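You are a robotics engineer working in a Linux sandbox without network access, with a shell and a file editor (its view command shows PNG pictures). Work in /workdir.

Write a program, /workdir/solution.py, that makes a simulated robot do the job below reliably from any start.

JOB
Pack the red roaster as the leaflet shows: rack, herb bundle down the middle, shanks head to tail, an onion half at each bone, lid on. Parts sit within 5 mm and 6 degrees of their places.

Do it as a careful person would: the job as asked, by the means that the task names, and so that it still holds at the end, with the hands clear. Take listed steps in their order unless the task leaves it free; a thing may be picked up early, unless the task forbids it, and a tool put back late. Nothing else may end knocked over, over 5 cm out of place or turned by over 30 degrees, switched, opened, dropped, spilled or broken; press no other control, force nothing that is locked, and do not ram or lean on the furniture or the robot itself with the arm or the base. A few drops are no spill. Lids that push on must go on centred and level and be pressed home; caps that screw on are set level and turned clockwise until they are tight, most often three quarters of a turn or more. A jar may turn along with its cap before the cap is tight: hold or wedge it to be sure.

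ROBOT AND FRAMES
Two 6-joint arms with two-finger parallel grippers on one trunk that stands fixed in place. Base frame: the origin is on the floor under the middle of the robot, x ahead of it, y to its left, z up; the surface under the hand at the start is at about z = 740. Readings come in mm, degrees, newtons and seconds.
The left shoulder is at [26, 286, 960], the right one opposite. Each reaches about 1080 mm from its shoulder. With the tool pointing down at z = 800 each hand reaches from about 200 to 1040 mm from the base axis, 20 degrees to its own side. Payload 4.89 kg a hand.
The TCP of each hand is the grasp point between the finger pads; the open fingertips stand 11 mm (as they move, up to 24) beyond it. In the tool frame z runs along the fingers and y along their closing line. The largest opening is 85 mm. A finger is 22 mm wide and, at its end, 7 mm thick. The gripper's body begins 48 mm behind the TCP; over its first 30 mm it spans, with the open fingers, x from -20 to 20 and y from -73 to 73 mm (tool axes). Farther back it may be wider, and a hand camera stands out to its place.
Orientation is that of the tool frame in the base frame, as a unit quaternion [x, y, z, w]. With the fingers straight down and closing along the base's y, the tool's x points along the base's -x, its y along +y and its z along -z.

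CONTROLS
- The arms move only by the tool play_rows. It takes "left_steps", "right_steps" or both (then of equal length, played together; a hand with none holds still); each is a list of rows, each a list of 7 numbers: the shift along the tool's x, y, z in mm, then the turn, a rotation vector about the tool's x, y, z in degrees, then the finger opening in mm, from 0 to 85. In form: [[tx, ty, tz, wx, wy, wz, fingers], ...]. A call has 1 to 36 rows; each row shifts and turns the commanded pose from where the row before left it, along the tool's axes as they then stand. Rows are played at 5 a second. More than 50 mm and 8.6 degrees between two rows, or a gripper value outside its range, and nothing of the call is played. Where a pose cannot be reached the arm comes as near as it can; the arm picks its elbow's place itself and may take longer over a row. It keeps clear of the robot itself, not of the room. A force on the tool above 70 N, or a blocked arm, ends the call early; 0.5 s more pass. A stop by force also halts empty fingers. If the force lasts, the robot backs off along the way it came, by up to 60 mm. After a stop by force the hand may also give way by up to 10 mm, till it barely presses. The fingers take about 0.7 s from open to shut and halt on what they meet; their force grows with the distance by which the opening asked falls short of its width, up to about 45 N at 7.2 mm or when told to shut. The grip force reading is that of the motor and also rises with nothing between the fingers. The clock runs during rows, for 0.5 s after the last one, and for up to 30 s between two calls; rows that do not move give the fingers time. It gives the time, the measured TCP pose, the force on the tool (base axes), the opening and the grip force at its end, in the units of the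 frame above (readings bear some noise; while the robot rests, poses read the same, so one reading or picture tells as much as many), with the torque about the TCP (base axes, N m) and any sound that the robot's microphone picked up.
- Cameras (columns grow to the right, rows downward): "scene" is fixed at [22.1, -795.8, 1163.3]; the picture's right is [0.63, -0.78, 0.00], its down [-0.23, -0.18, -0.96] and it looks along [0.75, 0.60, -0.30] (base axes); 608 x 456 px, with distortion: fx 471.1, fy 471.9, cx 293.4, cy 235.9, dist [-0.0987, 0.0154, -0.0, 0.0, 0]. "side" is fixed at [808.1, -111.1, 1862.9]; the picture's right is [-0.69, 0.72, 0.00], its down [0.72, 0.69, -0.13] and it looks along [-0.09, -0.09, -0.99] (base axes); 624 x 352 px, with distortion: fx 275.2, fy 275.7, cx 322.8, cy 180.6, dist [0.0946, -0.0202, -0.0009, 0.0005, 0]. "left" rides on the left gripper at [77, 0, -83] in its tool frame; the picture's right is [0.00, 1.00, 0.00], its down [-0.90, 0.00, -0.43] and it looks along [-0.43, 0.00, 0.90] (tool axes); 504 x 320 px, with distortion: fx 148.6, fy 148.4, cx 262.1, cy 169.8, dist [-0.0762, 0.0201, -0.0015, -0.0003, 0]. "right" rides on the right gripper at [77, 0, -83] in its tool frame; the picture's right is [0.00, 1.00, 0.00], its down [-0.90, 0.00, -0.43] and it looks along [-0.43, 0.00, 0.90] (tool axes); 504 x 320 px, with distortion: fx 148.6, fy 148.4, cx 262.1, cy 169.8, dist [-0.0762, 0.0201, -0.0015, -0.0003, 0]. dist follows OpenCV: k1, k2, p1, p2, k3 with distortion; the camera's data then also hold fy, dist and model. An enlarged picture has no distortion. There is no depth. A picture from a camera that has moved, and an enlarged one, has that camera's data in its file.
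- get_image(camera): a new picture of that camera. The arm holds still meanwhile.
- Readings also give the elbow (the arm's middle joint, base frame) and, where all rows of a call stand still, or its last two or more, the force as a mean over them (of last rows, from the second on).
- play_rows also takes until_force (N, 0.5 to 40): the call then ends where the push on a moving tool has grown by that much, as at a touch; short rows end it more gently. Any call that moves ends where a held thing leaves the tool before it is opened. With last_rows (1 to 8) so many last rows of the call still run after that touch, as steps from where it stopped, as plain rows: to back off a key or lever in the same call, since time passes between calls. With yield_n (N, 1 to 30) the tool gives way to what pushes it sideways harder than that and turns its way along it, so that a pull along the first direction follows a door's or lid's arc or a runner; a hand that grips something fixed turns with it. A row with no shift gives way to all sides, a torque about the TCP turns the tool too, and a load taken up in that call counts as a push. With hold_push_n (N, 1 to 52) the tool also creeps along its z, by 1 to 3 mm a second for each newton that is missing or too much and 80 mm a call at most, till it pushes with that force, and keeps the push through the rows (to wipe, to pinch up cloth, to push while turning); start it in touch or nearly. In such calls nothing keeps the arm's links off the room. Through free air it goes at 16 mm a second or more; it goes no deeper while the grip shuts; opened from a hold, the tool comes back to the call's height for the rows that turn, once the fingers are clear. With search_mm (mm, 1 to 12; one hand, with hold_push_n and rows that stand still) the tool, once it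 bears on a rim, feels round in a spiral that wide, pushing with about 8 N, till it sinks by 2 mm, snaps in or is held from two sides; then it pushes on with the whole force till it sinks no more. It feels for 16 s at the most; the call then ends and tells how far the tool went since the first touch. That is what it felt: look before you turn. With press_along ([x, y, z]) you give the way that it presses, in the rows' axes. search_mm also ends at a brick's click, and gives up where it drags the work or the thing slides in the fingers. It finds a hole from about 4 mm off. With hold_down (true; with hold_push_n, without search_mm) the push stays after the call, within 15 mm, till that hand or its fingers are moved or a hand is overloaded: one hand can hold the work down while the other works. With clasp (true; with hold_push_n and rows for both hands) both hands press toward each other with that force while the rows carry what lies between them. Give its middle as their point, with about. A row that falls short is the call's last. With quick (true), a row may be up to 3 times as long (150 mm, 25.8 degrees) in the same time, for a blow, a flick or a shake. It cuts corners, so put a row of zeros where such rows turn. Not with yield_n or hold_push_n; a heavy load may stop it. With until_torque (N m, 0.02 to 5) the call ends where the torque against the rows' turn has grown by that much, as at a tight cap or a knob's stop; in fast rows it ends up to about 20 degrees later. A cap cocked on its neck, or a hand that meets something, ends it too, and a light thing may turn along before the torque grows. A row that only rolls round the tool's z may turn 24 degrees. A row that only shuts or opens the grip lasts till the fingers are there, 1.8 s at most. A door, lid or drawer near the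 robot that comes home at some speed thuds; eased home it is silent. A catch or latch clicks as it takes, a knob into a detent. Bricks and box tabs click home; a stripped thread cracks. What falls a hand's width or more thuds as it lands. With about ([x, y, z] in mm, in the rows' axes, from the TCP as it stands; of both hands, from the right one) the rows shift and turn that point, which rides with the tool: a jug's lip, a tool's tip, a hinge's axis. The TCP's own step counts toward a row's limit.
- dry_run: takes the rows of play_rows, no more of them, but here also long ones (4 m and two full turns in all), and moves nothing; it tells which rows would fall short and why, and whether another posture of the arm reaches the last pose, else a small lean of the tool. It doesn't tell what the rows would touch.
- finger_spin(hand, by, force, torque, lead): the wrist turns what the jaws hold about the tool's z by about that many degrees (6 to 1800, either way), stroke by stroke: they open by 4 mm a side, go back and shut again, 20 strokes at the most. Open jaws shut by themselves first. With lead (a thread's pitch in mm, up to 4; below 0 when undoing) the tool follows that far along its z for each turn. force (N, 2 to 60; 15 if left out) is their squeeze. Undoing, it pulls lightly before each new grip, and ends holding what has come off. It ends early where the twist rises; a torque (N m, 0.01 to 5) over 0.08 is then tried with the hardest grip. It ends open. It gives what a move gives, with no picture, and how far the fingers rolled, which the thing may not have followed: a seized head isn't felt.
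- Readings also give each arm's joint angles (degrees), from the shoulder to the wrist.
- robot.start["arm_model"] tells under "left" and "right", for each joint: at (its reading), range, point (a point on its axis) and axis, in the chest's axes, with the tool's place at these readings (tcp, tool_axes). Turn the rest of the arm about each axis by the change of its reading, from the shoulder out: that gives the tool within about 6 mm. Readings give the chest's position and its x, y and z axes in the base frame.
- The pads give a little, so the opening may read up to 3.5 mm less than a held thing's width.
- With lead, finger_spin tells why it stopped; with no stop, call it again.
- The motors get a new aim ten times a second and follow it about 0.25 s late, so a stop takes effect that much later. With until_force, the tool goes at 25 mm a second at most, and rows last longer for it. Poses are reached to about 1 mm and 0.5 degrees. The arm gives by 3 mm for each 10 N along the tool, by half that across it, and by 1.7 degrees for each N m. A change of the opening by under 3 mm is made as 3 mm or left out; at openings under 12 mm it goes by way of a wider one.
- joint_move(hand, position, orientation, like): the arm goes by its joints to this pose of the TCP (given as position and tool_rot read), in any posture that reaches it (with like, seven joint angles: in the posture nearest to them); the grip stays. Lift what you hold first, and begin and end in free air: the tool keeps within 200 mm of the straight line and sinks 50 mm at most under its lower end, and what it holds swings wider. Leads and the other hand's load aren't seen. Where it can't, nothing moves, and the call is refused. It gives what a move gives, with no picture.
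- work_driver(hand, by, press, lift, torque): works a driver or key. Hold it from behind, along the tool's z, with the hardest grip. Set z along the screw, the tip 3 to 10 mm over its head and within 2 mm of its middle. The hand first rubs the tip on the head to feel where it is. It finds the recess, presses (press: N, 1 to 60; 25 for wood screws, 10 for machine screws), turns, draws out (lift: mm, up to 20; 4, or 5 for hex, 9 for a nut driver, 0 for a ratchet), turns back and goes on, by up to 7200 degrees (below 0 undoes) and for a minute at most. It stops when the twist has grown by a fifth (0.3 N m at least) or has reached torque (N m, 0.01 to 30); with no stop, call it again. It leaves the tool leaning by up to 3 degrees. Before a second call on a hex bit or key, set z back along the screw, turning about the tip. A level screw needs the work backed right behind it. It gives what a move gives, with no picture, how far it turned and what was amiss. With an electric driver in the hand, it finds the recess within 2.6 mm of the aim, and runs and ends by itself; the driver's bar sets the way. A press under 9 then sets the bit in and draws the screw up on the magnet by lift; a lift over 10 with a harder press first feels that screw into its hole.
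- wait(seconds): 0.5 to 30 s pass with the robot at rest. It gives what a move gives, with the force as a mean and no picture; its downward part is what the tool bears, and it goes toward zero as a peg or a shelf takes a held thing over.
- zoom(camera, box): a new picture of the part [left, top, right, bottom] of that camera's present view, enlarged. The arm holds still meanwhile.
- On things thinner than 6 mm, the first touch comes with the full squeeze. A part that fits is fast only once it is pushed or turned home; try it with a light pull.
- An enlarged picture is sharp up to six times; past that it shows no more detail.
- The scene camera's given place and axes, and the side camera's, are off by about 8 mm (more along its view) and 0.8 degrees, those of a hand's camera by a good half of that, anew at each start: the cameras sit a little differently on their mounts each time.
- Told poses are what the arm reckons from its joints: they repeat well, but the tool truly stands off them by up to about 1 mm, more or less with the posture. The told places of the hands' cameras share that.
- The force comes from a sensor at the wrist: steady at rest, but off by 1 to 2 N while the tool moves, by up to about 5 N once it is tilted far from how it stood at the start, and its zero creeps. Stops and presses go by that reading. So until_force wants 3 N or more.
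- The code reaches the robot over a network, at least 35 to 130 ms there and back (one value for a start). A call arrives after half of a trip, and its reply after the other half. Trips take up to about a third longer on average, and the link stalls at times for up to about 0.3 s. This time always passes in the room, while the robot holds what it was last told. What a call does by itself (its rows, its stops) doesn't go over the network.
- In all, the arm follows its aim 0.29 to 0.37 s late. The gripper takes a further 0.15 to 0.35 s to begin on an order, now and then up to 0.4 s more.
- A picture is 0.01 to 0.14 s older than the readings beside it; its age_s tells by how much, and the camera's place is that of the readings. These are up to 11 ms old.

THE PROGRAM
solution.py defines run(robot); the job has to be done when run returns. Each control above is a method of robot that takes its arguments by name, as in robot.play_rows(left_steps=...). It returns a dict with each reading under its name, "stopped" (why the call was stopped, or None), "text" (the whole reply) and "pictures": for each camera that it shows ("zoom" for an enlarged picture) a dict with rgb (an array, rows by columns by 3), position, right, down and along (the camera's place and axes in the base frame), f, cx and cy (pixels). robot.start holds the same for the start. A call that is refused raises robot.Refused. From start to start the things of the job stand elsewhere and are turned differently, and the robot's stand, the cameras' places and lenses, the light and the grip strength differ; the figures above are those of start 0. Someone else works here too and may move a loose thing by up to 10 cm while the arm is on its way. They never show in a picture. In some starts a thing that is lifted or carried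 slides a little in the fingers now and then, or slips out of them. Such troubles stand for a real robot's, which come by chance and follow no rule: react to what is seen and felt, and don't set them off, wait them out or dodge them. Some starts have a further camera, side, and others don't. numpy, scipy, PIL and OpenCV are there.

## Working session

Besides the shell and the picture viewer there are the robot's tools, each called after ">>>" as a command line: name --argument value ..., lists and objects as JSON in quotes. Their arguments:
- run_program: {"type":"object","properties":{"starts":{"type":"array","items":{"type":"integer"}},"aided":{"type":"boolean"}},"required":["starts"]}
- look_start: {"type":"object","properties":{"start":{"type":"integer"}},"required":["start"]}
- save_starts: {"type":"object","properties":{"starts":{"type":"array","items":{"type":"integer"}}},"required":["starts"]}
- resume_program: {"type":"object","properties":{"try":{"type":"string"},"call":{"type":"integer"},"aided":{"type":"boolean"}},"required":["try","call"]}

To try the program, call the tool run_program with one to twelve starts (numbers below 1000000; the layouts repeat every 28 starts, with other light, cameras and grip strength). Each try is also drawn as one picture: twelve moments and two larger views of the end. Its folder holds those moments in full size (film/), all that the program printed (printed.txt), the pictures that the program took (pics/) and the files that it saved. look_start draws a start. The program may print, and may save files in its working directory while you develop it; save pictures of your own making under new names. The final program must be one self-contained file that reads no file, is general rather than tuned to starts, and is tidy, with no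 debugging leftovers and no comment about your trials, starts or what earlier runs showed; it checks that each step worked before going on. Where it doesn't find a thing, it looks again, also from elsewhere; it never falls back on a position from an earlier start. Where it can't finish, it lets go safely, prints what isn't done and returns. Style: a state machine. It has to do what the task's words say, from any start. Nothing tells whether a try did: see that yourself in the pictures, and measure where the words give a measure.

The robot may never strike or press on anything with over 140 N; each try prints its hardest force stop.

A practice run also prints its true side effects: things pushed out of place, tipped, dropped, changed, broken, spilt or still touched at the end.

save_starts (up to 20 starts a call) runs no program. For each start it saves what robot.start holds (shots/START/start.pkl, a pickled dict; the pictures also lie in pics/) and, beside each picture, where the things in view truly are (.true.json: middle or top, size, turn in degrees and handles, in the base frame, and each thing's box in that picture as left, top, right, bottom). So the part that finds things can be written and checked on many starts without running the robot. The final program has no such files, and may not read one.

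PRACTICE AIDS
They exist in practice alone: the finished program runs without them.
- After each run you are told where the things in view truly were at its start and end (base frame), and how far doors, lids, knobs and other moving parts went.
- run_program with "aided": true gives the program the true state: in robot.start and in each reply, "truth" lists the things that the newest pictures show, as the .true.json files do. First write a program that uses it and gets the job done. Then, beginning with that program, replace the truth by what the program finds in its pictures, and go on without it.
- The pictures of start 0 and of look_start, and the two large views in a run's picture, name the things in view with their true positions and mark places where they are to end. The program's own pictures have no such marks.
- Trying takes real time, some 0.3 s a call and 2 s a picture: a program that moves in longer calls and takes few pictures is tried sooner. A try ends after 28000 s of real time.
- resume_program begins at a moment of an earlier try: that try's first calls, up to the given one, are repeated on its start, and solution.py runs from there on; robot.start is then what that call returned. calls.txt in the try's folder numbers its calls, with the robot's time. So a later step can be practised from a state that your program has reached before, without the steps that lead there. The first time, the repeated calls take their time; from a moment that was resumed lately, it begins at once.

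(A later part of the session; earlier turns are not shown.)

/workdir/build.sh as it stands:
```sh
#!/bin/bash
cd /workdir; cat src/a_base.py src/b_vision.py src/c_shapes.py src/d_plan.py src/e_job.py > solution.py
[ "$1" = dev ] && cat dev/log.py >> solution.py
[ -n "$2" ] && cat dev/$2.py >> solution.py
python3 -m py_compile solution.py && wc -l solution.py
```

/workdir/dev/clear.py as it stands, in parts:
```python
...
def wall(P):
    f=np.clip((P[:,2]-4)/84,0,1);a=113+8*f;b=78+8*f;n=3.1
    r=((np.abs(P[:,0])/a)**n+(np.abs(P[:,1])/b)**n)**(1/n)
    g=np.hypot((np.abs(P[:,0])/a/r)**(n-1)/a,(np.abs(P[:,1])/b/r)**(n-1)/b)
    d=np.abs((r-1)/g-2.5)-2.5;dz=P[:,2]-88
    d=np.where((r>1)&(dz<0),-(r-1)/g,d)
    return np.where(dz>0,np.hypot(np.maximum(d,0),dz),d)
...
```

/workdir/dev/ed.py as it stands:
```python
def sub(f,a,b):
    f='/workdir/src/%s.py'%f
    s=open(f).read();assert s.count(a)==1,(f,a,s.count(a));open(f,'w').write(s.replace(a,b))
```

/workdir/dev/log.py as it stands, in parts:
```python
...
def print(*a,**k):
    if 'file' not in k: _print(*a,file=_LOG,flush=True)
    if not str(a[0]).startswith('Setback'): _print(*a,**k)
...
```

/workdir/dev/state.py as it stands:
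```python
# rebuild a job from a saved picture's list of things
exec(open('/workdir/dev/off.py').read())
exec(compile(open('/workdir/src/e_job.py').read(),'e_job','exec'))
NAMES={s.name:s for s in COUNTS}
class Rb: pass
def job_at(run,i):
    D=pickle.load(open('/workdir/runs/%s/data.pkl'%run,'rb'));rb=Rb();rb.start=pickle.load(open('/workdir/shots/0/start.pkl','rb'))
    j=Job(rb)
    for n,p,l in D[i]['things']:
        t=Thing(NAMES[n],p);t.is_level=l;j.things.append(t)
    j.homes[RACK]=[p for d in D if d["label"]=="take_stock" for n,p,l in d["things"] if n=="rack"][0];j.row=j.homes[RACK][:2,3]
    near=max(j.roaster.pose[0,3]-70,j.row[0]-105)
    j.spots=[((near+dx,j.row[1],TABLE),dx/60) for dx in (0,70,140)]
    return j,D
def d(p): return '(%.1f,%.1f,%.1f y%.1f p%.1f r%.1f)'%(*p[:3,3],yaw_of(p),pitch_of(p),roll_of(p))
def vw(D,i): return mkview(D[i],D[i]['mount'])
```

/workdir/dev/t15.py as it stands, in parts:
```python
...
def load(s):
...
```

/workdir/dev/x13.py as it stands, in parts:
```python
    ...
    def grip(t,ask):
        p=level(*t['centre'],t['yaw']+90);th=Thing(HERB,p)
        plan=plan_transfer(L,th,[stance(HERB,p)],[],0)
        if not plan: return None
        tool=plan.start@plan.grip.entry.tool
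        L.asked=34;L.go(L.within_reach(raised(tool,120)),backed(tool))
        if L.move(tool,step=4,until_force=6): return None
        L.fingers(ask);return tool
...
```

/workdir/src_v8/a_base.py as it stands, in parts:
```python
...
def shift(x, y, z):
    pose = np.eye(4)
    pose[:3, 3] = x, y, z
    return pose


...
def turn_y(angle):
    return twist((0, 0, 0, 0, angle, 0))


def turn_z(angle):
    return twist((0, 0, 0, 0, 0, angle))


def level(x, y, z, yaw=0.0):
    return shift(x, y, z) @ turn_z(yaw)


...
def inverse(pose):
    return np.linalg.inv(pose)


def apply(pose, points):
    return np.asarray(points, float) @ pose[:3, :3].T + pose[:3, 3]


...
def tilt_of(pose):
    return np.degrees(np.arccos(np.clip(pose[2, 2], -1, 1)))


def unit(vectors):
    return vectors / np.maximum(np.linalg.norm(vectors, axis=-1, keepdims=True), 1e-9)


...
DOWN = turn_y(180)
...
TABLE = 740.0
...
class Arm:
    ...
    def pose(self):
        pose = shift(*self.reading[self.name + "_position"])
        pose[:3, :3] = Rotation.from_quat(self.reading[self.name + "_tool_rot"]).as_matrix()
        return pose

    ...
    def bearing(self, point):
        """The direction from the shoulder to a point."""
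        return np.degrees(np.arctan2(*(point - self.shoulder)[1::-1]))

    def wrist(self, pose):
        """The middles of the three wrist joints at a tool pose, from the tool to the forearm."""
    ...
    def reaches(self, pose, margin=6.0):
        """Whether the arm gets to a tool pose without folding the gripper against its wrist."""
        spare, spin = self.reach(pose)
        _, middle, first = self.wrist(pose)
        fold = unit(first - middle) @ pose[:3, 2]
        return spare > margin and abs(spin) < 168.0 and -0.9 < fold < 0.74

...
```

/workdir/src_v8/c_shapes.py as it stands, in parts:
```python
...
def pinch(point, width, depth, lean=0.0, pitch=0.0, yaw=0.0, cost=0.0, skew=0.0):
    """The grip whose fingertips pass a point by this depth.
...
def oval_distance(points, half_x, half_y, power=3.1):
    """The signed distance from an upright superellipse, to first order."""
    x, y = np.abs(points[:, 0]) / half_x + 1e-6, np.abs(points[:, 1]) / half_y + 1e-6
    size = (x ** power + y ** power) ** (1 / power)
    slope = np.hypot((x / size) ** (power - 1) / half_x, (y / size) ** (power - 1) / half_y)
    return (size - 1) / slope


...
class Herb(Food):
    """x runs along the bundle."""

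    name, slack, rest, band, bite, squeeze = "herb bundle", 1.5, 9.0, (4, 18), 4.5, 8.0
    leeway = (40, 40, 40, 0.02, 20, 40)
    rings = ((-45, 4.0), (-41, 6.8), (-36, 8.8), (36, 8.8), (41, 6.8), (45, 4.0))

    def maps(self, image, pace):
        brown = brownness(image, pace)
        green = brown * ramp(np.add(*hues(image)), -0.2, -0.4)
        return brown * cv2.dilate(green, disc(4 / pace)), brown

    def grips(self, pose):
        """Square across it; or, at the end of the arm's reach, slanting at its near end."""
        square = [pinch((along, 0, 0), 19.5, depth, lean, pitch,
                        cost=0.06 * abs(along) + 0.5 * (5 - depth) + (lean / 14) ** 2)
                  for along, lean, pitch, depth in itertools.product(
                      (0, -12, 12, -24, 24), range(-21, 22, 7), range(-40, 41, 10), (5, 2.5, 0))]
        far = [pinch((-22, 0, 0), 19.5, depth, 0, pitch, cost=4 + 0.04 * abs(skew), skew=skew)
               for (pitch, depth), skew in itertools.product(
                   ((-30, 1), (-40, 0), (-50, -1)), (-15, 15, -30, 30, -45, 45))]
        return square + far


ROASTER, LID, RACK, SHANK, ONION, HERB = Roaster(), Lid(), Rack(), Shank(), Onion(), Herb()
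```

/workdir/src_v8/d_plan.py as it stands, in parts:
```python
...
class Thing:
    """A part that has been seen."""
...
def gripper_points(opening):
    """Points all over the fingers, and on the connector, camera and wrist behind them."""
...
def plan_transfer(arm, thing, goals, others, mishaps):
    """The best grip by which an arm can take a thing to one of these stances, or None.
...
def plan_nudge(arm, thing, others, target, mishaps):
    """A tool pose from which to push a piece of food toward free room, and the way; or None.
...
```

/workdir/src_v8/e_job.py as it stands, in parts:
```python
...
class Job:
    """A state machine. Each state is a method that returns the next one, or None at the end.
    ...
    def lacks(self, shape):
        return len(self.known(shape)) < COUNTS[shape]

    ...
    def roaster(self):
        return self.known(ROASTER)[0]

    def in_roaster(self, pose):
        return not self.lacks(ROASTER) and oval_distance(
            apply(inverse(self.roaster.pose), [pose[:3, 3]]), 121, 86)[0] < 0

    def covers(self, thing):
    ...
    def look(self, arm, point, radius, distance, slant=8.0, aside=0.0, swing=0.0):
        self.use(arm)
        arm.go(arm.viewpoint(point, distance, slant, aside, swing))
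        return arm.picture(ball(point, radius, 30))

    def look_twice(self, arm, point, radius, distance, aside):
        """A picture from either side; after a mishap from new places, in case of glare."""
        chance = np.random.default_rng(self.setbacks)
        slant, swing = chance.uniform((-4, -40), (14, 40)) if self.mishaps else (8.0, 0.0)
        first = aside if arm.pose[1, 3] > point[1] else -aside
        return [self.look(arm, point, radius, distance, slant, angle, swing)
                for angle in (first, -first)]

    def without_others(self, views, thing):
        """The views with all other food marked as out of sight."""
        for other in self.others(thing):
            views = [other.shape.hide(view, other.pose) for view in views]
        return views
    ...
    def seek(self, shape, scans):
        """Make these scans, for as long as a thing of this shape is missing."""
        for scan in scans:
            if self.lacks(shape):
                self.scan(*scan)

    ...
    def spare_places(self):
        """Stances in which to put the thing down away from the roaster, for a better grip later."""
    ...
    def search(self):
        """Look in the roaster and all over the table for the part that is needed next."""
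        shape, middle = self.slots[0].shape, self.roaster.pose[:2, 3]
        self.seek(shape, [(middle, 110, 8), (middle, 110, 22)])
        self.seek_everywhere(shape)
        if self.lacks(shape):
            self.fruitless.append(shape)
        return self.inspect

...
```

```bash
cd /workdir; cut -c1-220 $(ls -d runs/05*_start363 | tail -1)/log.txt | head -90
```

```text
RECOVER t=0 call 0 pic 0  right
TAKE_STOCK t=0 call 0 pic 0  right
   scan [ 700. -130.] 240 right 13s ['roaster ERR(-0.5,-1.3,-0.0 y0.8 t0)', 'rack ERR(-0.7,-1.4,-0.6 y0.2 t0)', 'shank ERR(-1.1,-1.3,1.0 y0.5 t0)', 'onion half ERR(-0.7,-0.8,-0.2 y0.0 t0)', 'onion half ERR(0.2,-1.6,-12.6
   scan [ 700. -130.] 130 right 15s []
   scan [692. 107.] 240 right 12s ['shank ERR(-0.5,-1.2,0.2 y0.0 t0)']
   scan [ 672. -383.] 240 right 16s ['lid ERR(-1.4,-0.5,-0.8 y-0.7 t0)']
   stock roaster (746.5,-277.3,740.0 y5.8 p-0.0 r0.0)
   stock rack (747.3,-277.4,752.6 y5.2 p-0.0 r-0.1)
   stock shank (646.9,52.7,779.0 y0.5 p2.7 r2.0)
   stock onion half (772.3,64.2,765.8 y-0.0 p-2.0 r1.3)
   stock onion half (770.2,129.4,753.4 y112.6 p35.8 r-157.0)
   stock shank (598.5,139.8,778.2 y10.0 p1.2 r-2.0)
   stock lid (669.6,-501.5,739.2 y179.3 p-0.9 r-1.3)
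INSPECT t=267 call 16 pic 8  right
   refit rack True level (747.2,-277.0,753.2 y5.1 p0.0 r0.0)  ERR(-0.8,-1.0,-0.0 y0.1 t0) share 1.00 free (747.2,-277.0,753.1 y5.1 p0.0 r0.0) flat 1.00
   roaster (746.6,-277.2,740.0 y5.3 p0.0 r0.0)  ERR(-0.4,-1.2,-0.0 y0.3 t0) filled ['rack']
   in: rack (0.6,0.1,13.2 y-0.1 p-0.0 r-0.0) TRUE (1.0,-0.1,13.2 y0.0 p-0.0 r0.0) t0
CHOOSE t=274 call 20 pic 10  right
SEARCH t=274 call 20 pic 10  right
   scan [ 747. -277.] 110 right 6s []
   scan [ 747. -277.] 110 right 8s []
   scan [ 762. -104.] 160 right 6s []
   scan [ 542. -104.] 160 right 8s []
   scan [ 762. -312.] 160 right 7s []
   scan [ 542. -312.] 160 right 8s []
   scan [762. 104.] 160 right 7s []
   scan [542. 104.] 160 right 7s []
   scan [ 762. -520.] 160 right 9s []
   scan [ 542. -520.] 160 right 7s []
   scan [762. 312.] 160 left 12s []
   scan [542. 312.] 160 right 14s []
   scan [762. 520.] 160 left 12s []
   scan [542. 520.] 160 left 7s []
INSPECT t=347 call 79 pic 38  left
   refit rack True level (747.4,-277.1,753.2 y5.1 p0.0 r0.0)  ERR(-0.6,-1.1,0.0 y0.1 t0) share 1.00 free (747.4,-277.1,753.5 y5.1 p0.2 r0.1) flat 1.00
   roaster (746.8,-277.3,740.0 y5.1 p0.0 r0.0)  ERR(-0.2,-1.3,-0.0 y0.1 t0) filled ['rack']
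   in: rack (0.6,0.1,13.2 y0.0 p-0.0 r-0.0) TRUE (1.0,-0.1,13.2 y0.0 p-0.0 r0.0) t0
CHOOSE t=353 call 84 pic 40  right
SEARCH t=353 call 84 pic 40  right
   scan [ 747. -277.] 110 right 7s []
   scan [ 747. -277.] 110 right 6s []
   scan [ 762. -104.] 160 right 8s []
   scan [ 542. -104.] 160 right 8s []
   scan [ 762. -312.] 160 right 8s []
   scan [ 542. -312.] 160 right 8s []
   scan [762. 104.] 160 right 7s []
   scan [542. 104.] 160 right 8s []
   scan [ 762. -520.] 160 right 8s []
   scan [ 542. -520.] 160 right 8s []
   scan [762. 312.] 160 left 10s []
   scan [542. 312.] 160 right 13s []
   scan [762. 520.] 160 left 13s []
   scan [542. 520.] 160 left 8s []
INSPECT t=429 call 143 pic 68  left
   refit rack True level (747.4,-277.1,753.2 y5.1 p0.0 r-0.0)  ERR(-0.6,-1.1,-0.0 y0.1 t0) share 1.00 free (747.5,-277.1,752.6 y5.1 p0.0 r0.0) flat 1.00
   roaster (746.8,-277.4,740.0 y5.2 p0.0 r0.0)  ERR(-0.2,-1.4,-0.0 y0.2 t0) filled ['rack']
   in: rack (0.6,0.2,13.2 y-0.0 p-0.0 r-0.0) TRUE (1.0,-0.1,13.2 y0.0 p-0.0 r0.0) t0
CHOOSE t=435 call 148 pic 70  right
Cannot go on: no herb bundle is to be seen
FINISH t=435 call 148 pic 70  right
Not in place: herb bundle, left shank, right shank, far onion half, near onion half, lid
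END t=438 real 330 setbacks 50 transfers 3 pics 70
```

```bash
cd /workdir && python3 - <<'E'
exec(open('/workdir/dev/ed.py').read())
sub('e_job','''        """A picture from either side; after a mishap from new places, in case of glare."""
        chance = np.random.default_rng(self.setbacks)
        slant, swing = chance.uniform((-4, -40), (14, 40)) if self.mishaps else (8.0, 0.0)
        first = aside if arm.pose[1, 3] > point[1] else -aside
        return [self.look(arm, point, radius, distance, slant, angle, swing)
                for angle in (first, -first)]
''','''        """A picture from either side; after a mishap from new places, in case of glare.

        At the foot of the roaster both are taken from the open side, where its wall hides nothing.
        """
        chance = np.random.default_rng(self.setbacks)
        slant, swing = chance.uniform((-4, -40), (14, 40)) if self.mishaps else (8.0, 0.0)
        ahead, left, _ = turn_z(-arm.bearing(point) - swing)[:3, :3] @ self.open_side(point)
        first = (aside if arm.pose[1, 3] > point[1] else -aside) * (1 - abs(left) * (1 - 16 / aside))
        return [self.look(arm, point, radius, distance, slant - 30 * ahead, angle + 32 * left, swing)
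                for angle in (first, -first)]
''')
sub('e_job','''    def in_roaster(self, pose):
        return not self.lacks(ROASTER) and oval_distance(
            apply(inverse(self.roaster.pose), [pose[:3, 3]]), 121, 86)[0] < 0
''','''    def wall_distance(self, point):
        """How far a point lies outside the roaster's wall."""
        if self.lacks(ROASTER):
            return np.inf
        return oval_distance(apply(inverse(self.roaster.pose), [point]), 117, 82)[0]

    def in_roaster(self, pose):
        return self.wall_distance(pose[:3, 3]) < 0

    def open_side(self, point):
        """The way out from the roaster's wall for a point at its foot; for any other, zero."""
        if not 0 <= self.wall_distance(point) < 55:
            return np.zeros(3)
        x, y, _ = apply(inverse(self.roaster.pose), point)
        return self.roaster.pose[:3, :3] @ unit(np.array([x - np.clip(x, -40, 40), y, 0]))
''')
sub('e_job','''        """Look in the roaster and all over the table for the part that is needed next."""
        shape, middle = self.slots[0].shape, self.roaster.pose[:2, 3]
        self.seek(shape, [(middle, 110, 8), (middle, 110, 22)])
''','''        """Look in the roaster, round it and all over the table for the part that is needed next."""
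        shape, middle = self.slots[0].shape, self.roaster.pose[:2, 3]
        foot = apply(self.roaster.pose, [(0, 100, 0), (-135, 0, 0), (0, -100, 0), (135, 0, 0)])
        self.seek(shape, [(middle, 110, 8), (middle, 110, 22)])
        self.seek(shape, [(place, 110) for place in foot[:, :2]])
''')
sub('c_shapes','''    rings = ((-45, 4.0), (-41, 6.8), (-36, 8.8), (36, 8.8), (41, 6.8), (45, 4.0))

''','''    rings = ((-45, 4.0), (-41, 6.8), (-36, 8.8), (36, 8.8), (41, 6.8), (45, 4.0))

    @staticmethod
    def pallors(red, green, blue):
        return [np.minimum(green, blue), 60 * (red + 4) / (green + 4)]

''')
E
echo '{"tries":["050_start363"],"herb":[700,-130],"until":"herb bundle","mishaps":4}' > dev/resume.json; ./build.sh dev resume
cat > dev/t61.py <<'E'
exec(open('/workdir/dev/state.py').read())
rb=Rb();rb.start=pickle.load(open('/workdir/shots/363/start.pkl','rb'))
j=Job(rb)
R=Thing(ROASTER,level(747,-276,740,5));H=Thing(HERB,level(728,-183.5,749,10));L=Thing(LID,level(671,-501,740,0))
j.things=[R,H,L];j.spots=[((677+dx,-82,TABLE),dx/60) for dx in (0,70,140)];j.thing=H
t=time.time();p=plan_transfer(j.right,H,j.spare_places(),[R,L],3);print(p and d(p.grip.hold.tool@DOWN),time.time()-t)
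for m in range(5):
    t=time.time();p=plan_nudge(j.right,H,[R,L],shift(677,-82,740),m);print(m,p and (d(p[0]@DOWN),p[1]),time.time()-t)
E
python3 dev/t61.py
```

```text
2182 solution.py
None 0.546210765838623
0 ('(760.8,-166.0,778.8 y116.6 p20.7 r22.2)', array([-33.26,  13.78,   0.  ])) 9.182557106018066
1 ('(760.8,-166.0,778.8 y116.6 p20.7 r22.2)', array([-33.26,  13.78,   0.  ])) 9.254445314407349
2 ('(760.8,-166.0,778.8 y116.6 p20.7 r22.2)', array([-33.26,  13.78,   0.  ])) 9.343642234802246
3 ('(760.8,-166.0,778.8 y116.6 p20.7 r22.2)', array([-33.26,  13.78,   0.  ])) 9.393445014953613
4 ('(760.8,-166.0,778.8 y116.6 p20.7 r22.2)', array([-33.26,  13.78,   0.  ])) 9.099983930587769
```

>>> resume_program --try "050_start363" --call 124 --aided true

```text
start 363: the program ran to its end; ended at 363 s after 62 calls; force stops 0; side effects: none; picture: runs/054_start363/film.png
truly, at the start (base frame, mm): red roaster middle [747.0, -276.0, 784.0], turned -85.0 degrees; roasting rack middle [673.0, -82.0, 771.0], turned 89.0 degrees; seared lamb shank middle [599.0, 141.0, 778.0], turned 10.0 degrees; red onion half middle [770.0, 131.0, 766.0], turned -90.0 degrees; seared lamb shank middle [648.0, 54.0, 778.0], turned 0.0 degrees; red onion half middle [773.0, 65.0, 766.0], turned -93.0 degrees; herb bundle middle [892.0, 83.0, 761.0], turned 88.0 degrees; red roaster lid middle [671.0, -501.0, 770.0], turned -90.0 degrees; white prep board middle [740.0, 92.0, 746.0], turned -90.0 degrees
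truly, at the end (base frame, mm): red roaster middle [747.0, -276.0, 784.0], turned -85.0 degrees; roasting rack middle [748.0, -276.0, 775.0], turned -85.0 degrees; seared lamb shank middle [599.0, 141.0, 778.0], turned 10.0 degrees; red onion half middle [770.0, 131.0, 766.0], turned -90.0 degrees; seared lamb shank middle [648.0, 54.0, 778.0], turned 0.0 degrees; red onion half middle [773.0, 65.0, 766.0], turned -93.0 degrees; herb bundle middle [747.0, -277.0, 762.0], turned -85.0 degrees; red roaster lid middle [671.0, -501.0, 770.0], turned -90.0 degrees
Not in place: left shank, right shank, far onion half, near onion half, lid
```

```bash
cd /workdir; cut -c1-220 $(ls -d runs/05*_start363 | tail -1)/log.txt | grep -v "stock \|in: \|roaster (\|refit rack" | head -90
```

```text
RECOVER t=0 call 0 pic 0  right
TAKE_STOCK t=0 call 0 pic 0  right
    SOUND ['heard: thud']
   scan [ 700. -130.] 240 right 15s ['roaster ERR(-0.7,-1.2,-0.0 y0.9 t0)', 'rack ERR(-0.8,-1.5,-1.0 y0.2 t0)', 'shank ERR(-1.4,-1.0,0.4 y0.5 t0)', 'onion half ERR(-0.7,-0.5,-0.9 y0.0 t0)', 'onion half ERR(-0.5,-0.7,-9.8
   scan [692. 107.] 240 right 17s ['shank ERR(-0.1,-1.5,0.7 y-0.0 t0)']
   scan [ 672. -383.] 240 right 15s ['lid ERR(-1.7,-0.1,-0.1 y-0.2 t0)']
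INSPECT t=262 call 12 pic 6  right
   refit herb bundle True level (739.8,-290.5,762.2 y6.1 p0.0 r0.0)  ERR(-1.2,-0.5,0.2 y0.1 t119) share 0.94 free (739.9,-290.6,761.2 y6.1 p0.2 r-0.0) flat 0.95
CHOOSE t=269 call 16 pic 8  right
MEASURE t=269 call 16 pic 8 herb bundle right
MAKE_PLAN t=269 call 16 pic 8 herb bundle right
   plan hold (-0.0,0.0,19.3 y0.0 p-0.0 r0.0) w19.5 goal (676.3,-82.7,748.8 y60.0 p-0.0 r0.0) margins 8 8 room 12.0/12.0
GRASP t=269 call 16 pic 8 herb bundle right
    #18 r 18 rows ask 35.5 -> [738.6, -290.1, 841.9] F [-0.2, -0.3, 1.4] w 35.2 f 0.1 
   fit1 herb bundle pic 8 share 0.94 delta [ 0.2  0.  -0.   0.   0.   0.1]  ERR(-1.0,-0.4,0.2 y0.2 t119) guess  ERR(-1.2,-0.5,0.2 y0.1 t119)
    #20 r 25 rows ask 35.5 -> [738.8, -289.9, 781.7] F [-1.2, 0.2, 0.8] w 35.2 f 0.1 
    #21 r 18 rows ask 35.5 -> [738.6, -289.9, 775.4] F [-0.2, -0.1, 0.4] w 35.2 f 0.4 stopped in row 13 (right hand): the force on the tool changed by as much as was asked; the
    #23 r 3 rows ask 15.0 -> [738.5, -289.9, 776.9] F [-0.6, -0.2, 0.3] w 18.0 f 10.8 
CARRY t=289 call 23 pic 9 herb bundle right
   fit1 herb bundle pic 9 share 0.97 delta [ 3.6 -0.3 -4.1 -0.  -3.1  0.4]  ERR(1.0,2.3,-4.3 y0.3 t120) guess  ERR(-1.0,-0.8,-0.2 y0.0 t120)
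SET_DOWN t=294 call 26 pic 10 herb bundle right
    #28 r 22 rows ask 15.0 -> [675.8, -83.8, 769.9] F [-0.3, 0.0, 1.1] w 18.0 f 10.7 
    #29 r 23 rows ask 15.0 -> [676.4, -83.9, 763.9] F [-0.8, -0.4, 1.9] w 18.0 f 10.6 stopped in row 10 (right hand): the force on the tool changed by as much as was asked; the
   rests 0.4 over; off [-0.2 -0.7 -0.4 -0.4  0.  -0. ]  ERR(-1.1,-0.8,0.2 y0.0 t120)
    #30 r 3 rows ask 35.0 -> [676.4, -83.9, 763.9] F [-0.6, 0.4, 1.5] w 35.2 f 0.0 
   let go at (676.9,-82.8,749.2 y60.0 p0.0 r0.4)  ERR(-1.1,-0.8,0.2 y0.0 t119)
INSPECT t=309 call 32 pic 10 herb bundle right
CHOOSE t=314 call 36 pic 12 herb bundle right
MEASURE t=314 call 36 pic 12 herb bundle right
   refit herb bundle True level (677.2,-82.2,749.0 y60.1 p-0.0 r0.0)  ERR(-0.8,-0.2,-0.0 y0.1 t119) share 0.82 free (677.2,-82.3,748.4 y60.4 p-0.7 r0.4) flat 0.83
MAKE_PLAN t=318 call 40 pic 14 herb bundle right
   plan hold (-0.0,0.0,19.3 y0.0 p-0.0 r0.0) w19.5 goal (746.6,-277.3,762.2 y5.2 p-0.0 r0.0) margins 8 8 room 12.0/12.0
GRASP t=318 call 40 pic 14 herb bundle right
    #42 r 21 rows ask 35.5 -> [677.1, -82.5, 828.0] F [-0.5, -0.3, 0.8] w 35.2 f 0.0 
   fit1 herb bundle pic 14 share 0.97 delta [ 0.2 -0.3 -0.4  0.   0.  -0.2]  ERR(-0.5,-0.1,-0.4 y-0.0 t119) guess  ERR(-0.8,-0.2,-0.0 y0.1 t119)
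    #44 r 24 rows ask 35.5 -> [676.9, -82.8, 767.6] F [-0.5, 0.3, 0.9] w 35.2 f 0.0 
    #45 r 18 rows ask 35.5 -> [677.0, -82.6, 762.4] F [-0.5, -0.1, 1.3] w 35.2 f 0.1 stopped in row 12 (right hand): the force on the tool changed by as much as was asked; the
    #47 r 3 rows ask 15.0 -> [676.8, -82.8, 764.0] F [-0.5, 0.0, 0.5] w 18.0 f 12.2 
CARRY t=338 call 47 pic 15 herb bundle right
   fit1 herb bundle pic 15 share 0.89 delta [ 2.6  0.2 -4.1 -0.  -3.   0.8]  ERR(1.9,0.1,-3.9 y1.2 t119) guess  ERR(-0.7,-0.4,0.2 y0.4 t119)
   fit1 roaster pic 16 share 1.00 delta [-0.   0.1  0.  -0.  -0.  -0.1]  ERR(-0.4,-1.2,0.0 y0.1 t0) guess  ERR(-0.4,-1.3,0.0 y0.2 t0)
   fit1 roaster pic 16 share 1.00 delta [-0.6 -0.5  0.  -0.  -0.   1.1]  ERR(-0.4,-1.2,0.0 y0.1 t0) guess  ERR(0.2,-0.7,0.0 y-1.0 t0)
   fit1 roaster pic 16 share 0.18 delta [ -2.4  -1.9   0.    0.    0.  -10.6]  ERR(-27.0,92.5,0.0 y12.4 t0) guess  ERR(-25.8,95.3,0.0 y23.0 t0)
SET_DOWN t=343 call 51 pic 17 herb bundle right
    #53 r 10 rows ask 15.0 -> [745.4, -277.7, 783.3] F [0.4, 0.4, 0.9] w 18.0 f 12.0 
    #54 r 23 rows ask 15.0 -> [745.7, -277.5, 777.0] F [0.1, 0.3, 1.9] w 18.0 f 11.5 stopped in row 11 (right hand): the force on the tool changed by as much as was asked; the
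   rests -0.2 over; off [ 0.2 -0.1  0.2  0.3  0.  -0. ]  ERR(-0.6,-0.5,-0.0 y0.3 t119)
    #55 r 3 rows ask 35.0 -> [745.7, -277.5, 777.0] F [-0.3, 0.2, 1.4] w 34.8 f 0.0 
   let go at (746.4,-277.5,762.0 y5.3 p0.0 r-0.3)  ERR(-0.6,-0.5,-0.0 y0.3 t119)
INSPECT t=357 call 57 pic 17 herb bundle right
   refit herb bundle True level (746.8,-277.8,762.2 y5.2 p0.0 r-0.0)  ERR(-0.2,-0.8,0.2 y0.2 t119) share 0.99 free (746.8,-277.7,760.4 y5.2 p2.0 r-0.3) flat 0.97
FINISH t=360 call 61 pic 19 herb bundle right
Not in place: left shank, right shank, far onion half, near onion half, lid
END t=363 real 207 setbacks 0 transfers 2 pics 19
```

>>> resume_program --try "050_start363" --call 128 --aided true

```text
start 363: the program ran to its end; ended at 369 s after 62 calls; force stops 0; side effects: none; picture: runs/055_start363/film.png
truly, at the start (base frame, mm): red roaster middle [747.0, -276.0, 784.0], turned -85.0 degrees; roasting rack middle [673.0, -82.0, 771.0], turned 89.0 degrees; seared lamb shank middle [599.0, 141.0, 778.0], turned 10.0 degrees; red onion half middle [770.0, 131.0, 766.0], turned -90.0 degrees; seared lamb shank middle [648.0, 54.0, 778.0], turned 0.0 degrees; red onion half middle [773.0, 65.0, 766.0], turned -93.0 degrees; herb bundle middle [892.0, 83.0, 761.0], turned 88.0 degrees; red roaster lid middle [671.0, -501.0, 770.0], turned -90.0 degrees; white prep board middle [740.0, 92.0, 746.0], turned -90.0 degrees
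truly, at the end (base frame, mm): red roaster middle [747.0, -276.0, 784.0], turned -85.0 degrees; roasting rack middle [748.0, -276.0, 775.0], turned -85.0 degrees; seared lamb shank middle [599.0, 141.0, 778.0], turned 10.0 degrees; red onion half middle [770.0, 131.0, 766.0], turned -90.0 degrees; seared lamb shank middle [648.0, 54.0, 778.0], turned 0.0 degrees; red onion half middle [773.0, 65.0, 766.0], turned -93.0 degrees; herb bundle middle [747.0, -277.0, 762.0], turned -84.0 degrees; red roaster lid middle [671.0, -501.0, 770.0], turned -90.0 degrees
Not in place: left shank, right shank, far onion half, near onion half, lid
```

```bash
cd /workdir; cut -c1-220 $(ls -d runs/05*_start363 | tail -1)/log.txt | grep -v "stock \|in: \|roaster (\|refit rack" | head -90
```

```text
RECOVER t=0 call 0 pic 0  right
TAKE_STOCK t=0 call 0 pic 0  right
    SOUND ['heard: thud, thud']
   scan [ 700. -130.] 240 right 15s ['roaster ERR(-0.5,-1.5,-0.0 y0.7 t0)', 'rack ERR(-0.8,-1.5,-0.5 y0.1 t0)', 'shank ERR(-1.4,-1.7,1.5 y0.4 t0)', 'onion half ERR(-1.0,-1.3,0.3 y0.0 t0)', 'herb bundle ERR(-0.9,-0.9,0.1 
   scan [692. 107.] 240 right 16s ['shank ERR(-0.4,-1.2,0.3 y0.0 t0)', 'onion half ERR(0.0,-1.2,0.1 y0.0 t0)']
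   scan [ 672. -383.] 240 right 14s ['lid ERR(-1.5,-0.0,-0.3 y-0.2 t0)']
INSPECT t=266 call 12 pic 6  right
   refit herb bundle True level (769.7,-281.4,762.2 y26.1 p0.0 r-0.0)  ERR(-0.3,-0.4,0.2 y0.1 t180) share 0.95 free (770.0,-281.4,761.2 y25.7 p2.5 r0.1) flat 0.95
CHOOSE t=273 call 16 pic 8  right
MEASURE t=273 call 16 pic 8 herb bundle right
MAKE_PLAN t=273 call 16 pic 8 herb bundle right
   plan hold (-0.0,0.0,19.3 y0.0 p-0.0 r0.0) w19.5 goal (676.5,-82.7,748.8 y60.0 p-0.0 r0.0) margins 8 8 room 12.0/12.0
GRASP t=273 call 16 pic 8 herb bundle right
    #18 r 18 rows ask 35.5 -> [770.0, -280.4, 841.5] F [-0.6, 0.1, 0.6] w 35.2 f 0.0 
   fit1 herb bundle pic 8 share 0.89 delta [ 0.3  0.1 -0.2  0.   0.  -0.1]  ERR(-0.1,-0.2,-0.0 y-0.0 t180) guess  ERR(-0.3,-0.4,0.2 y0.1 t180)
    #20 r 24 rows ask 35.5 -> [770.2, -280.5, 781.2] F [-0.1, 0.0, 1.5] w 35.2 f 0.1 
    #21 r 18 rows ask 35.5 -> [770.2, -280.4, 775.4] F [-0.3, 0.1, 1.3] w 35.2 f 0.4 stopped in row 13 (right hand): the force on the tool changed by as much as was asked; the
    #23 r 3 rows ask 15.0 -> [770.2, -280.3, 777.0] F [-0.8, -0.5, 1.0] w 18.4 f 12.3 
CARRY t=292 call 23 pic 9 herb bundle right
   fit1 herb bundle pic 9 share 0.99 delta [ 3.2 -0.4 -4.2  0.  -3.4  0.2]  ERR(1.8,2.1,-4.6 y0.3 t180) guess  ERR(-0.2,-0.5,-0.4 y0.0 t180)
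SET_DOWN t=297 call 26 pic 10 herb bundle right
    #28 r 22 rows ask 15.0 -> [677.3, -81.9, 770.1] F [-0.7, -0.2, 1.0] w 18.4 f 12.8 
    #29 r 24 rows ask 15.0 -> [676.7, -82.2, 764.0] F [-0.4, -0.2, 1.4] w 18.4 f 12.7 stopped in row 13 (right hand): the force on the tool changed by as much as was asked; the
   rests 0.4 over; off [ 0.5  0.1 -0.4  0.1 -0.1 -0. ]  ERR(-0.7,-1.0,0.2 y0.0 t180)
    #30 r 3 rows ask 35.4 -> [676.7, -82.2, 764.0] F [-0.5, -0.2, 0.7] w 35.2 f 0.1 
   let go at (676.3,-83.0,749.2 y60.0 p-0.1 r-0.1)  ERR(-0.7,-1.0,0.2 y0.0 t180)
INSPECT t=313 call 32 pic 10 herb bundle right
CHOOSE t=318 call 36 pic 12 herb bundle right
MEASURE t=318 call 36 pic 12 herb bundle right
   refit herb bundle True level (676.4,-83.1,749.0 y60.2 p-0.0 r0.0)  ERR(-0.6,-1.1,-0.0 y0.2 t180) share 0.85 free (676.4,-83.2,748.8 y60.2 p-0.2 r-0.1) flat 0.86
MAKE_PLAN t=323 call 40 pic 14 herb bundle right
   plan hold (-0.0,0.0,19.3 y0.0 p-0.0 r0.0) w19.5 goal (746.6,-277.2,762.2 y5.2 p0.0 r0.0) margins 8 8 room 12.0/12.0
GRASP t=323 call 40 pic 14 herb bundle right
    #42 r 21 rows ask 35.5 -> [677.0, -82.5, 828.3] F [-0.7, 0.5, 0.9] w 35.2 f 0.0 
   fit1 herb bundle pic 14 share 0.97 delta [ 0.1 -0.1 -0.3  0.   0.  -0.3]  ERR(-0.5,-1.1,-0.3 y-0.0 t180) guess  ERR(-0.6,-1.1,-0.0 y0.2 t180)
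    #44 r 24 rows ask 35.5 -> [676.3, -82.8, 768.0] F [0.0, 0.4, 0.9] w 35.2 f 0.1 
    #45 r 18 rows ask 35.5 -> [676.5, -82.7, 762.5] F [-0.7, 0.4, 1.6] w 35.2 f 0.0 stopped in row 11 (right hand): the force on the tool changed by as much as was asked; the
    #47 r 3 rows ask 15.0 -> [676.3, -82.5, 764.2] F [-0.8, -0.2, 1.3] w 18.4 f 12.0 
CARRY t=343 call 47 pic 15 herb bundle right
   fit1 herb bundle pic 15 share 0.78 delta [ 2.6  0.  -3.4  0.  -2.2  1. ]  ERR(2.3,0.3,-3.3 y0.3 t179) guess  ERR(-0.3,0.1,0.1 y-0.7 t179)
   fit1 roaster pic 16 share 1.00 delta [-0.1 -0.   0.  -0.  -0.  -0.1]  ERR(-0.5,-1.2,0.0 y0.1 t0) guess  ERR(-0.4,-1.2,0.0 y0.2 t0)
   fit1 roaster pic 16 share 1.00 delta [-0.7 -0.6  0.  -0.  -0.   1.1]  ERR(-0.5,-1.2,0.0 y0.1 t0) guess  ERR(0.2,-0.6,0.0 y-1.0 t0)
   fit1 roaster pic 16 share 0.17 delta [ -1.5  -2.3   0.    0.   -0.  -10.8]  ERR(-26.1,92.6,0.0 y12.2 t0) guess  ERR(-25.8,95.4,0.0 y23.0 t0)
SET_DOWN t=348 call 51 pic 17 herb bundle right
    #53 r 10 rows ask 15.0 -> [746.9, -278.0, 784.0] F [-0.4, 0.5, 0.8] w 18.4 f 11.3 
    #54 r 24 rows ask 15.0 -> [746.6, -277.1, 777.2] F [0.2, 0.0, 2.5] w 18.4 f 11.5 stopped in row 12 (right hand): the force on the tool changed by as much as was asked; the
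   rests -0.2 over; off [ 0.5  0.1  0.2  0.4  0.2 -0. ]  ERR(-1.0,-0.3,0.0 y-0.7 t180)
    #55 r 3 rows ask 35.4 -> [746.6, -277.2, 777.2] F [0.4, 0.1, 1.3] w 35.2 f 0.1 
   let go at (746.0,-277.3,762.0 y5.3 p0.3 r-0.4)  ERR(-1.0,-0.3,0.0 y-0.7 t180)
INSPECT t=363 call 57 pic 17 herb bundle right
   refit herb bundle True level (746.5,-277.5,762.2 y5.7 p0.0 r-0.0)  ERR(-0.5,-0.5,0.2 y-0.3 t180) share 0.99 free (746.6,-277.5,760.1 y5.7 p1.5 r-0.4) flat 0.99
FINISH t=365 call 61 pic 19 herb bundle right
Not in place: left shank, right shank, far onion half, near onion half, lid
END t=369 real 205 setbacks 0 transfers 2 pics 19
```

```bash
cd /workdir && paste <(grep zoom runs/050_start363/calls.txt) <(ls runs/050_start363/pics | grep zoom.png | sort -n) | sed -n 22,62p | tr '\n' ';'; echo; head -8 runs/053_start363/calls.txt; sed -n 120,132p runs/053_start363/calls.txt; echo; sed -n 120,132p runs/054_start363/calls.txt; ls runs/05[345]*/pics | head -30
```

```text
57 110.8 s zoom	073_zoom.png;59 112.2 s zoom	075_zoom.png;62 119.7 s zoom	079_zoom.png;64 121.6 s zoom	081_zoom.png;67 128.4 s zoom	085_zoom.png;74 145.5 s zoom	094_zoom.png;83 167.9 s zoom	105_zoom.png;85 169.7 s zoom	107_zoom.png;88 177.7 s zoom	111_zoom.png;97 197.0 s zoom	122_zoom.png;99 198.4 s zoom	124_zoom.png;101 200.7 s zoom	126_zoom.png;103 202.5 s zoom	128_zoom.png;105 204.4 s zoom	130_zoom.png;107 206.2 s zoom	133_zoom.png;109 208.3 s zoom	135_zoom.png;111 209.7 s zoom	137_zoom.png;113 212.3 s zoom	139_zoom.png;115 214.1 s zoom	141_zoom.png;118 222.0 s zoom	145_zoom.png;126 240.2 s zoom	154_zoom.png;128 242.0 s zoom	156_zoom.png;130 244.1 s zoom	159_zoom.png;132 245.7 s zoom	161_zoom.png;134 246.9 s zoom	163_zoom.png;136 248.5 s zoom	165_zoom.png;138 249.9 s zoom	167_zoom.png;140 251.1 s zoom	169_zoom.png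;142 252.5 s zoom	171_zoom.png;144 254.5 s zoom	173_zoom.png;146 255.9 s zoom	175_zoom.png;148 257.7 s zoom	178_zoom.png;150 259.8 s zoom	180_zoom.png;152 261.6 s zoom	182_zoom.png;154 263.9 s zoom	184_zoom.png;156 265.3 s zoom	186_zoom.png;158 267.2 s zoom	188_zoom.png;160 270.0 s zoom	190_zoom.png;163 279.8 s zoom	194_zoom.png;165 281.6 s zoom	196_zoom.png;175 330.1 s zoom	208_zoom.png;
1 3.3 s play_rows
2 5.5 s play_rows
3 5.5 s zoom
4 7.0 s play_rows
5 7.1 s zoom
6 9.9 s play_rows
7 9.9 s zoom
8 13.0 s play_rows
120 230.6 s play_rows
121 231.5 s play_rows
122 233.9 s play_rows
123 236.3 s play_rows
124 238.4 s play_rows
125 240.6 s play_rows
126 240.7 s zoom
127 242.4 s play_rows
128 242.5 s zoom
129 250.0 s play_rows
130 250.1 s zoom
131 251.8 s play_rows
132 251.8 s zoom

120 230.6 s play_rows
121 231.5 s play_rows
122 233.9 s play_rows
123 236.3 s play_rows
124 238.8 s play_rows
125 241.7 s play_rows
126 241.7 s zoom
127 243.5 s play_rows
128 243.5 s zoom
129 250.8 s play_rows
130 250.9 s zoom
131 253.0 s play_rows
132 253.1 s zoom
runs/053_start363/pics:
155_zoom.json
155_zoom.png
157_zoom.json
157_zoom.png
160_zoom.json
160_zoom.png
162_zoom.json
162_zoom.png
164_zoom.json
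164_zoom.png
166_zoom.json
166_zoom.png
169_zoom.json
169_zoom.png
171_zoom.json
171_zoom.png
173_zoom.json
173_zoom.png
175_zoom.json
175_zoom.png
177_zoom.json
177_zoom.png
179_zoom.json
179_zoom.png
182_zoom.json
182_zoom.png
184_zoom.json
184_zoom.png
186_zoom.json
```

View /workdir/runs/055_start363/film.png

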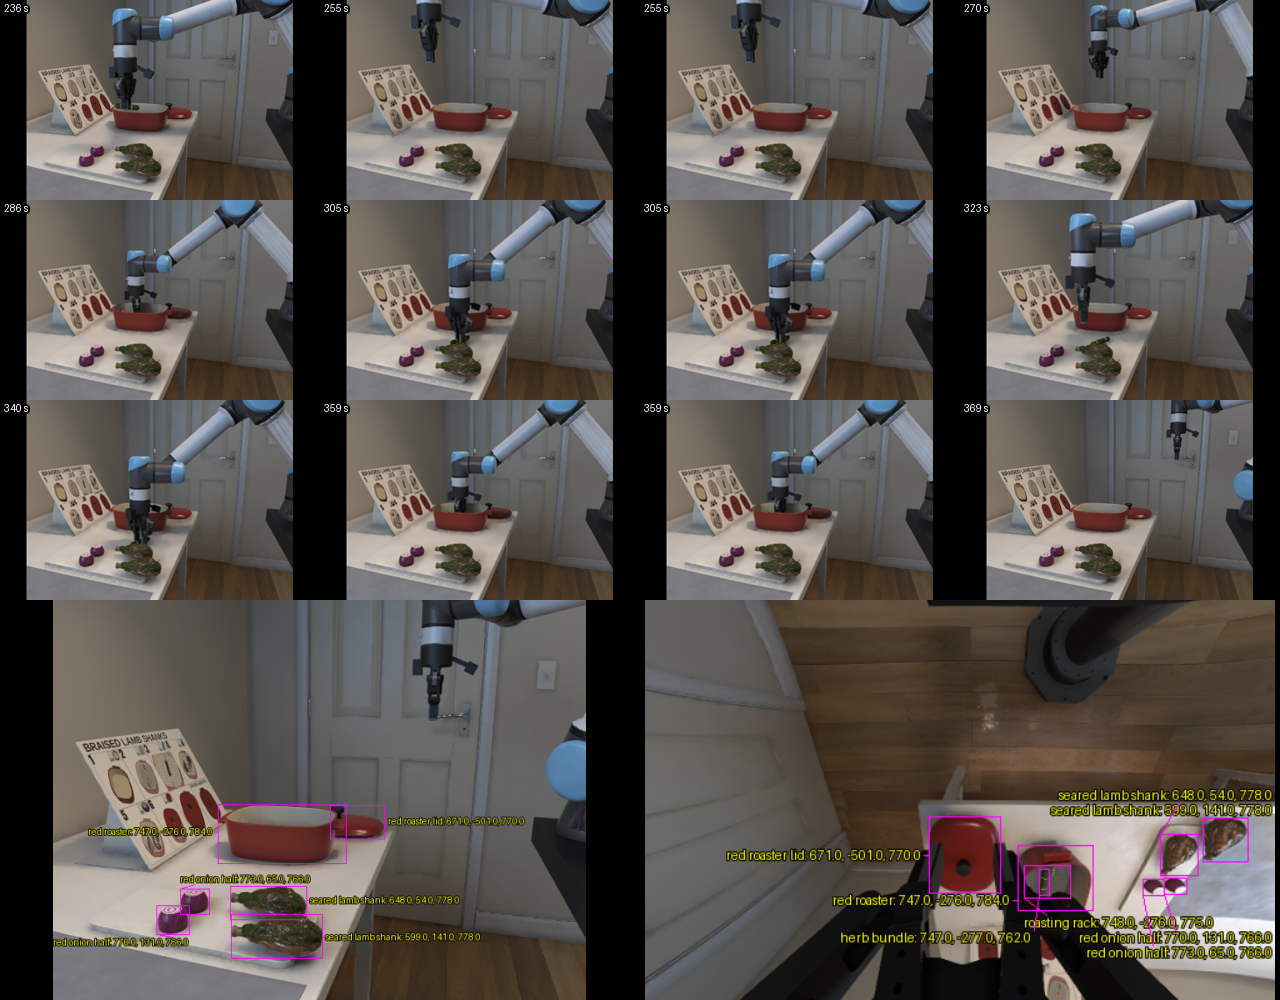

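```bash
cd /workdir && cat > dev/t62.py <<'E'
exec(open('/workdir/dev/state.py').read())
from multiprocessing import Pool
rb=Rb();rb.start=pickle.load(open('/workdir/shots/368/start.pkl','rb'))
def one(a):
    x,yaw,pitch,z=a
    j=Job(rb)
    R=Thing(ROASTER,level(883,-262,740,0));H=Thing(HERB,level(x,58,z,yaw)@turn_y(pitch))
    O=[Thing(ONION,level(913,151,766)),Thing(ONION,level(912,73,766)),Thing(SHANK,level(791,152,778)),Thing(SHANK,level(790,74,778))]
    j.things=[R,H]+O;j.spots=[((813+dx,-65,TABLE),dx/60) for dx in (0,70,140)];j.thing=H
    for arm in (j.left,j.right):
        p=plan_transfer(arm,H,j.spare_places(),[R]+O,1)
        if p: return '%s%2.0f'%(arm.name[0].upper(),tilt_of(p.start@p.grip.entry.tool@DOWN))
    if 'n' in sys.argv:
        for arm in (j.left,):
            p=plan_nudge(arm,H,[R]+O,shift(813,-65,740),1)
            if p: return 'n%2.0f'%tilt_of(p[0]@DOWN)
    return ' . '
yaws=range(-90,90,15)
with Pool(os.cpu_count()) as P:
    for pitch,z in ((0,749),(0,761),(16,758)):
        print('pitch',pitch,z,list(yaws))
        for x in range(1020,1111,15):
            print(x,' '.join(P.map(one,[(x,y,pitch,z) for y in yaws])),flush=True)
E
nproc; time python3 dev/t62.py
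```

```text
2
pitch 0 749 [-90, -75, -60, -45, -30, -15, 0, 15, 30, 45, 60, 75]
1020 L30 L30 L30 L30 L30 L30 L30 L30 L30 L30 L40 L40
1035 L40 L30 L40 L30 L30 L30 L30 L30 L30 L40  .   . 
1050 L40 L40 L30 L30 L30 L30 L30 L30  .   .   .   . 
1065  .   .  L40 L40 L40 L40  .   .   .   .   .   . 
1080  .   .   .  L40 L40 L40 L40  .   .   .   .   . 
1095  .   .   .   .   .   .   .   .   .   .   .   . 
1110  .   .   .   .   .   .   .   .   .   .   .   . 
pitch 0 761 [-90, -75, -60, -45, -30, -15, 0, 15, 30, 45, 60, 75]
1020 L30 L30 L30 L30 L30 L30 L30 L30 L30 L30 L40 L40
1035 L40 L30 L40 L30 L30 L30 L30 L30 L30 L40  .   . 
1050 L40 L40 L40 L40 L30 L30 L30 L30 L40 L40  .   . 
1065  .  L40 L40 L40 L40 L40 L40 L40 L40  .   .   . 
1080  .   .   .  L40 L40 L40 L40 L40  .   .   .   . 
1095  .   .   .   .   .   .   .   .   .   .   .   . 
1110  .   .   .   .   .   .   .   .   .   .   .   . 
pitch 16 758 [-90, -75, -60, -45, -30, -15, 0, 15, 30, 45, 60, 75]
1020 L30 L27 L25 L24 L24 L24 L24 L25 L27 L27 L30  . 
1035 L30 L30 L27  .   .   .   .  L27 L27 L30  .   . 
1050  .   .   .   .   .   .   .   .   .   .   .   . 
1065  .   .   .   .   .   .   .   .   .   .   .   . 
1080  .   .   .   .   .   .   .   .   .   .   .   . 
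1095  .   .   .   .   .   .   .   .   .   .   .   . 
1110  .   .   .   .   .   .   .   .   .   .   .   . 
real	1m13.621s
user	2m18.699s
sys	0m0.149s
```

```bash
cd /workdir && cat > dev/t63.py <<'E'
exec(open('/workdir/dev/state.py').read())
rb=Rb();rb.start=pickle.load(open('/workdir/shots/368/start.pkl','rb'))
j=Job(rb);a=j.left;print(a.shoulder)
for lean in (20,30,40,45,50,55,60):
    g=pinch((0,0,0),19.5,0,0,-lean);o=[]
    for up in (0,70):
        for r in np.arange(1130,900,-1.0):
            P=level(*(a.shoulder[:2]+r*np.array([np.cos(-.2),np.sin(-.2)])),749+up,np.degrees(-.2))
            if a.reaches(P@g.hold.tool): o.append(r);break
    pts=apply(level(0,0,9)@g.hold.tool,gripper_points(24));k=np.argmin(pts[:,2])
    far=pts[np.linalg.norm(pts,axis=1)>45]
    print(lean,o,'lowest %.1f'%pts[k,2],'body %.1f'%far[:,2].min(),'wrist',a.wrist(P@g.hold.tool)[:,2]-70)
E
python3 dev/t63.py; grep -n "L[45]0\|p-[45]0" runs/04[79]*/log.txt | cut -c1-170 | head
```

```text
[ 60.1 420.1 960. ]
20 [np.float64(1005.0), np.float64(1001.0)] lowest 5.4 body 33.9 wrist [999.28 965.41 965.41]
30 [np.float64(1039.0), np.float64(1038.0)] lowest 3.7 body 30.5 wrist [979.66 930.07 930.07]
40 [np.float64(1065.0), np.float64(1068.0)] lowest 2.1 body 28.9 wrist [953.03 889.18 889.18]
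45 [np.float64(1074.0), np.float64(1079.0)] lowest 1.4 body 17.7 wrist [937.33 867.03 867.03]
50 [np.float64(1080.0), np.float64(1087.0)] lowest 0.7 body 6.5 wrist [920.2  843.97 843.97]
55 [np.float64(1084.0), np.float64(1093.0)] lowest -4.8 body -4.8 wrist [901.77 820.17 820.17]
60 [np.float64(1084.0), np.float64(1096.0)] lowest -15.9 body -15.9 wrist [882.17 795.83 795.83]
```

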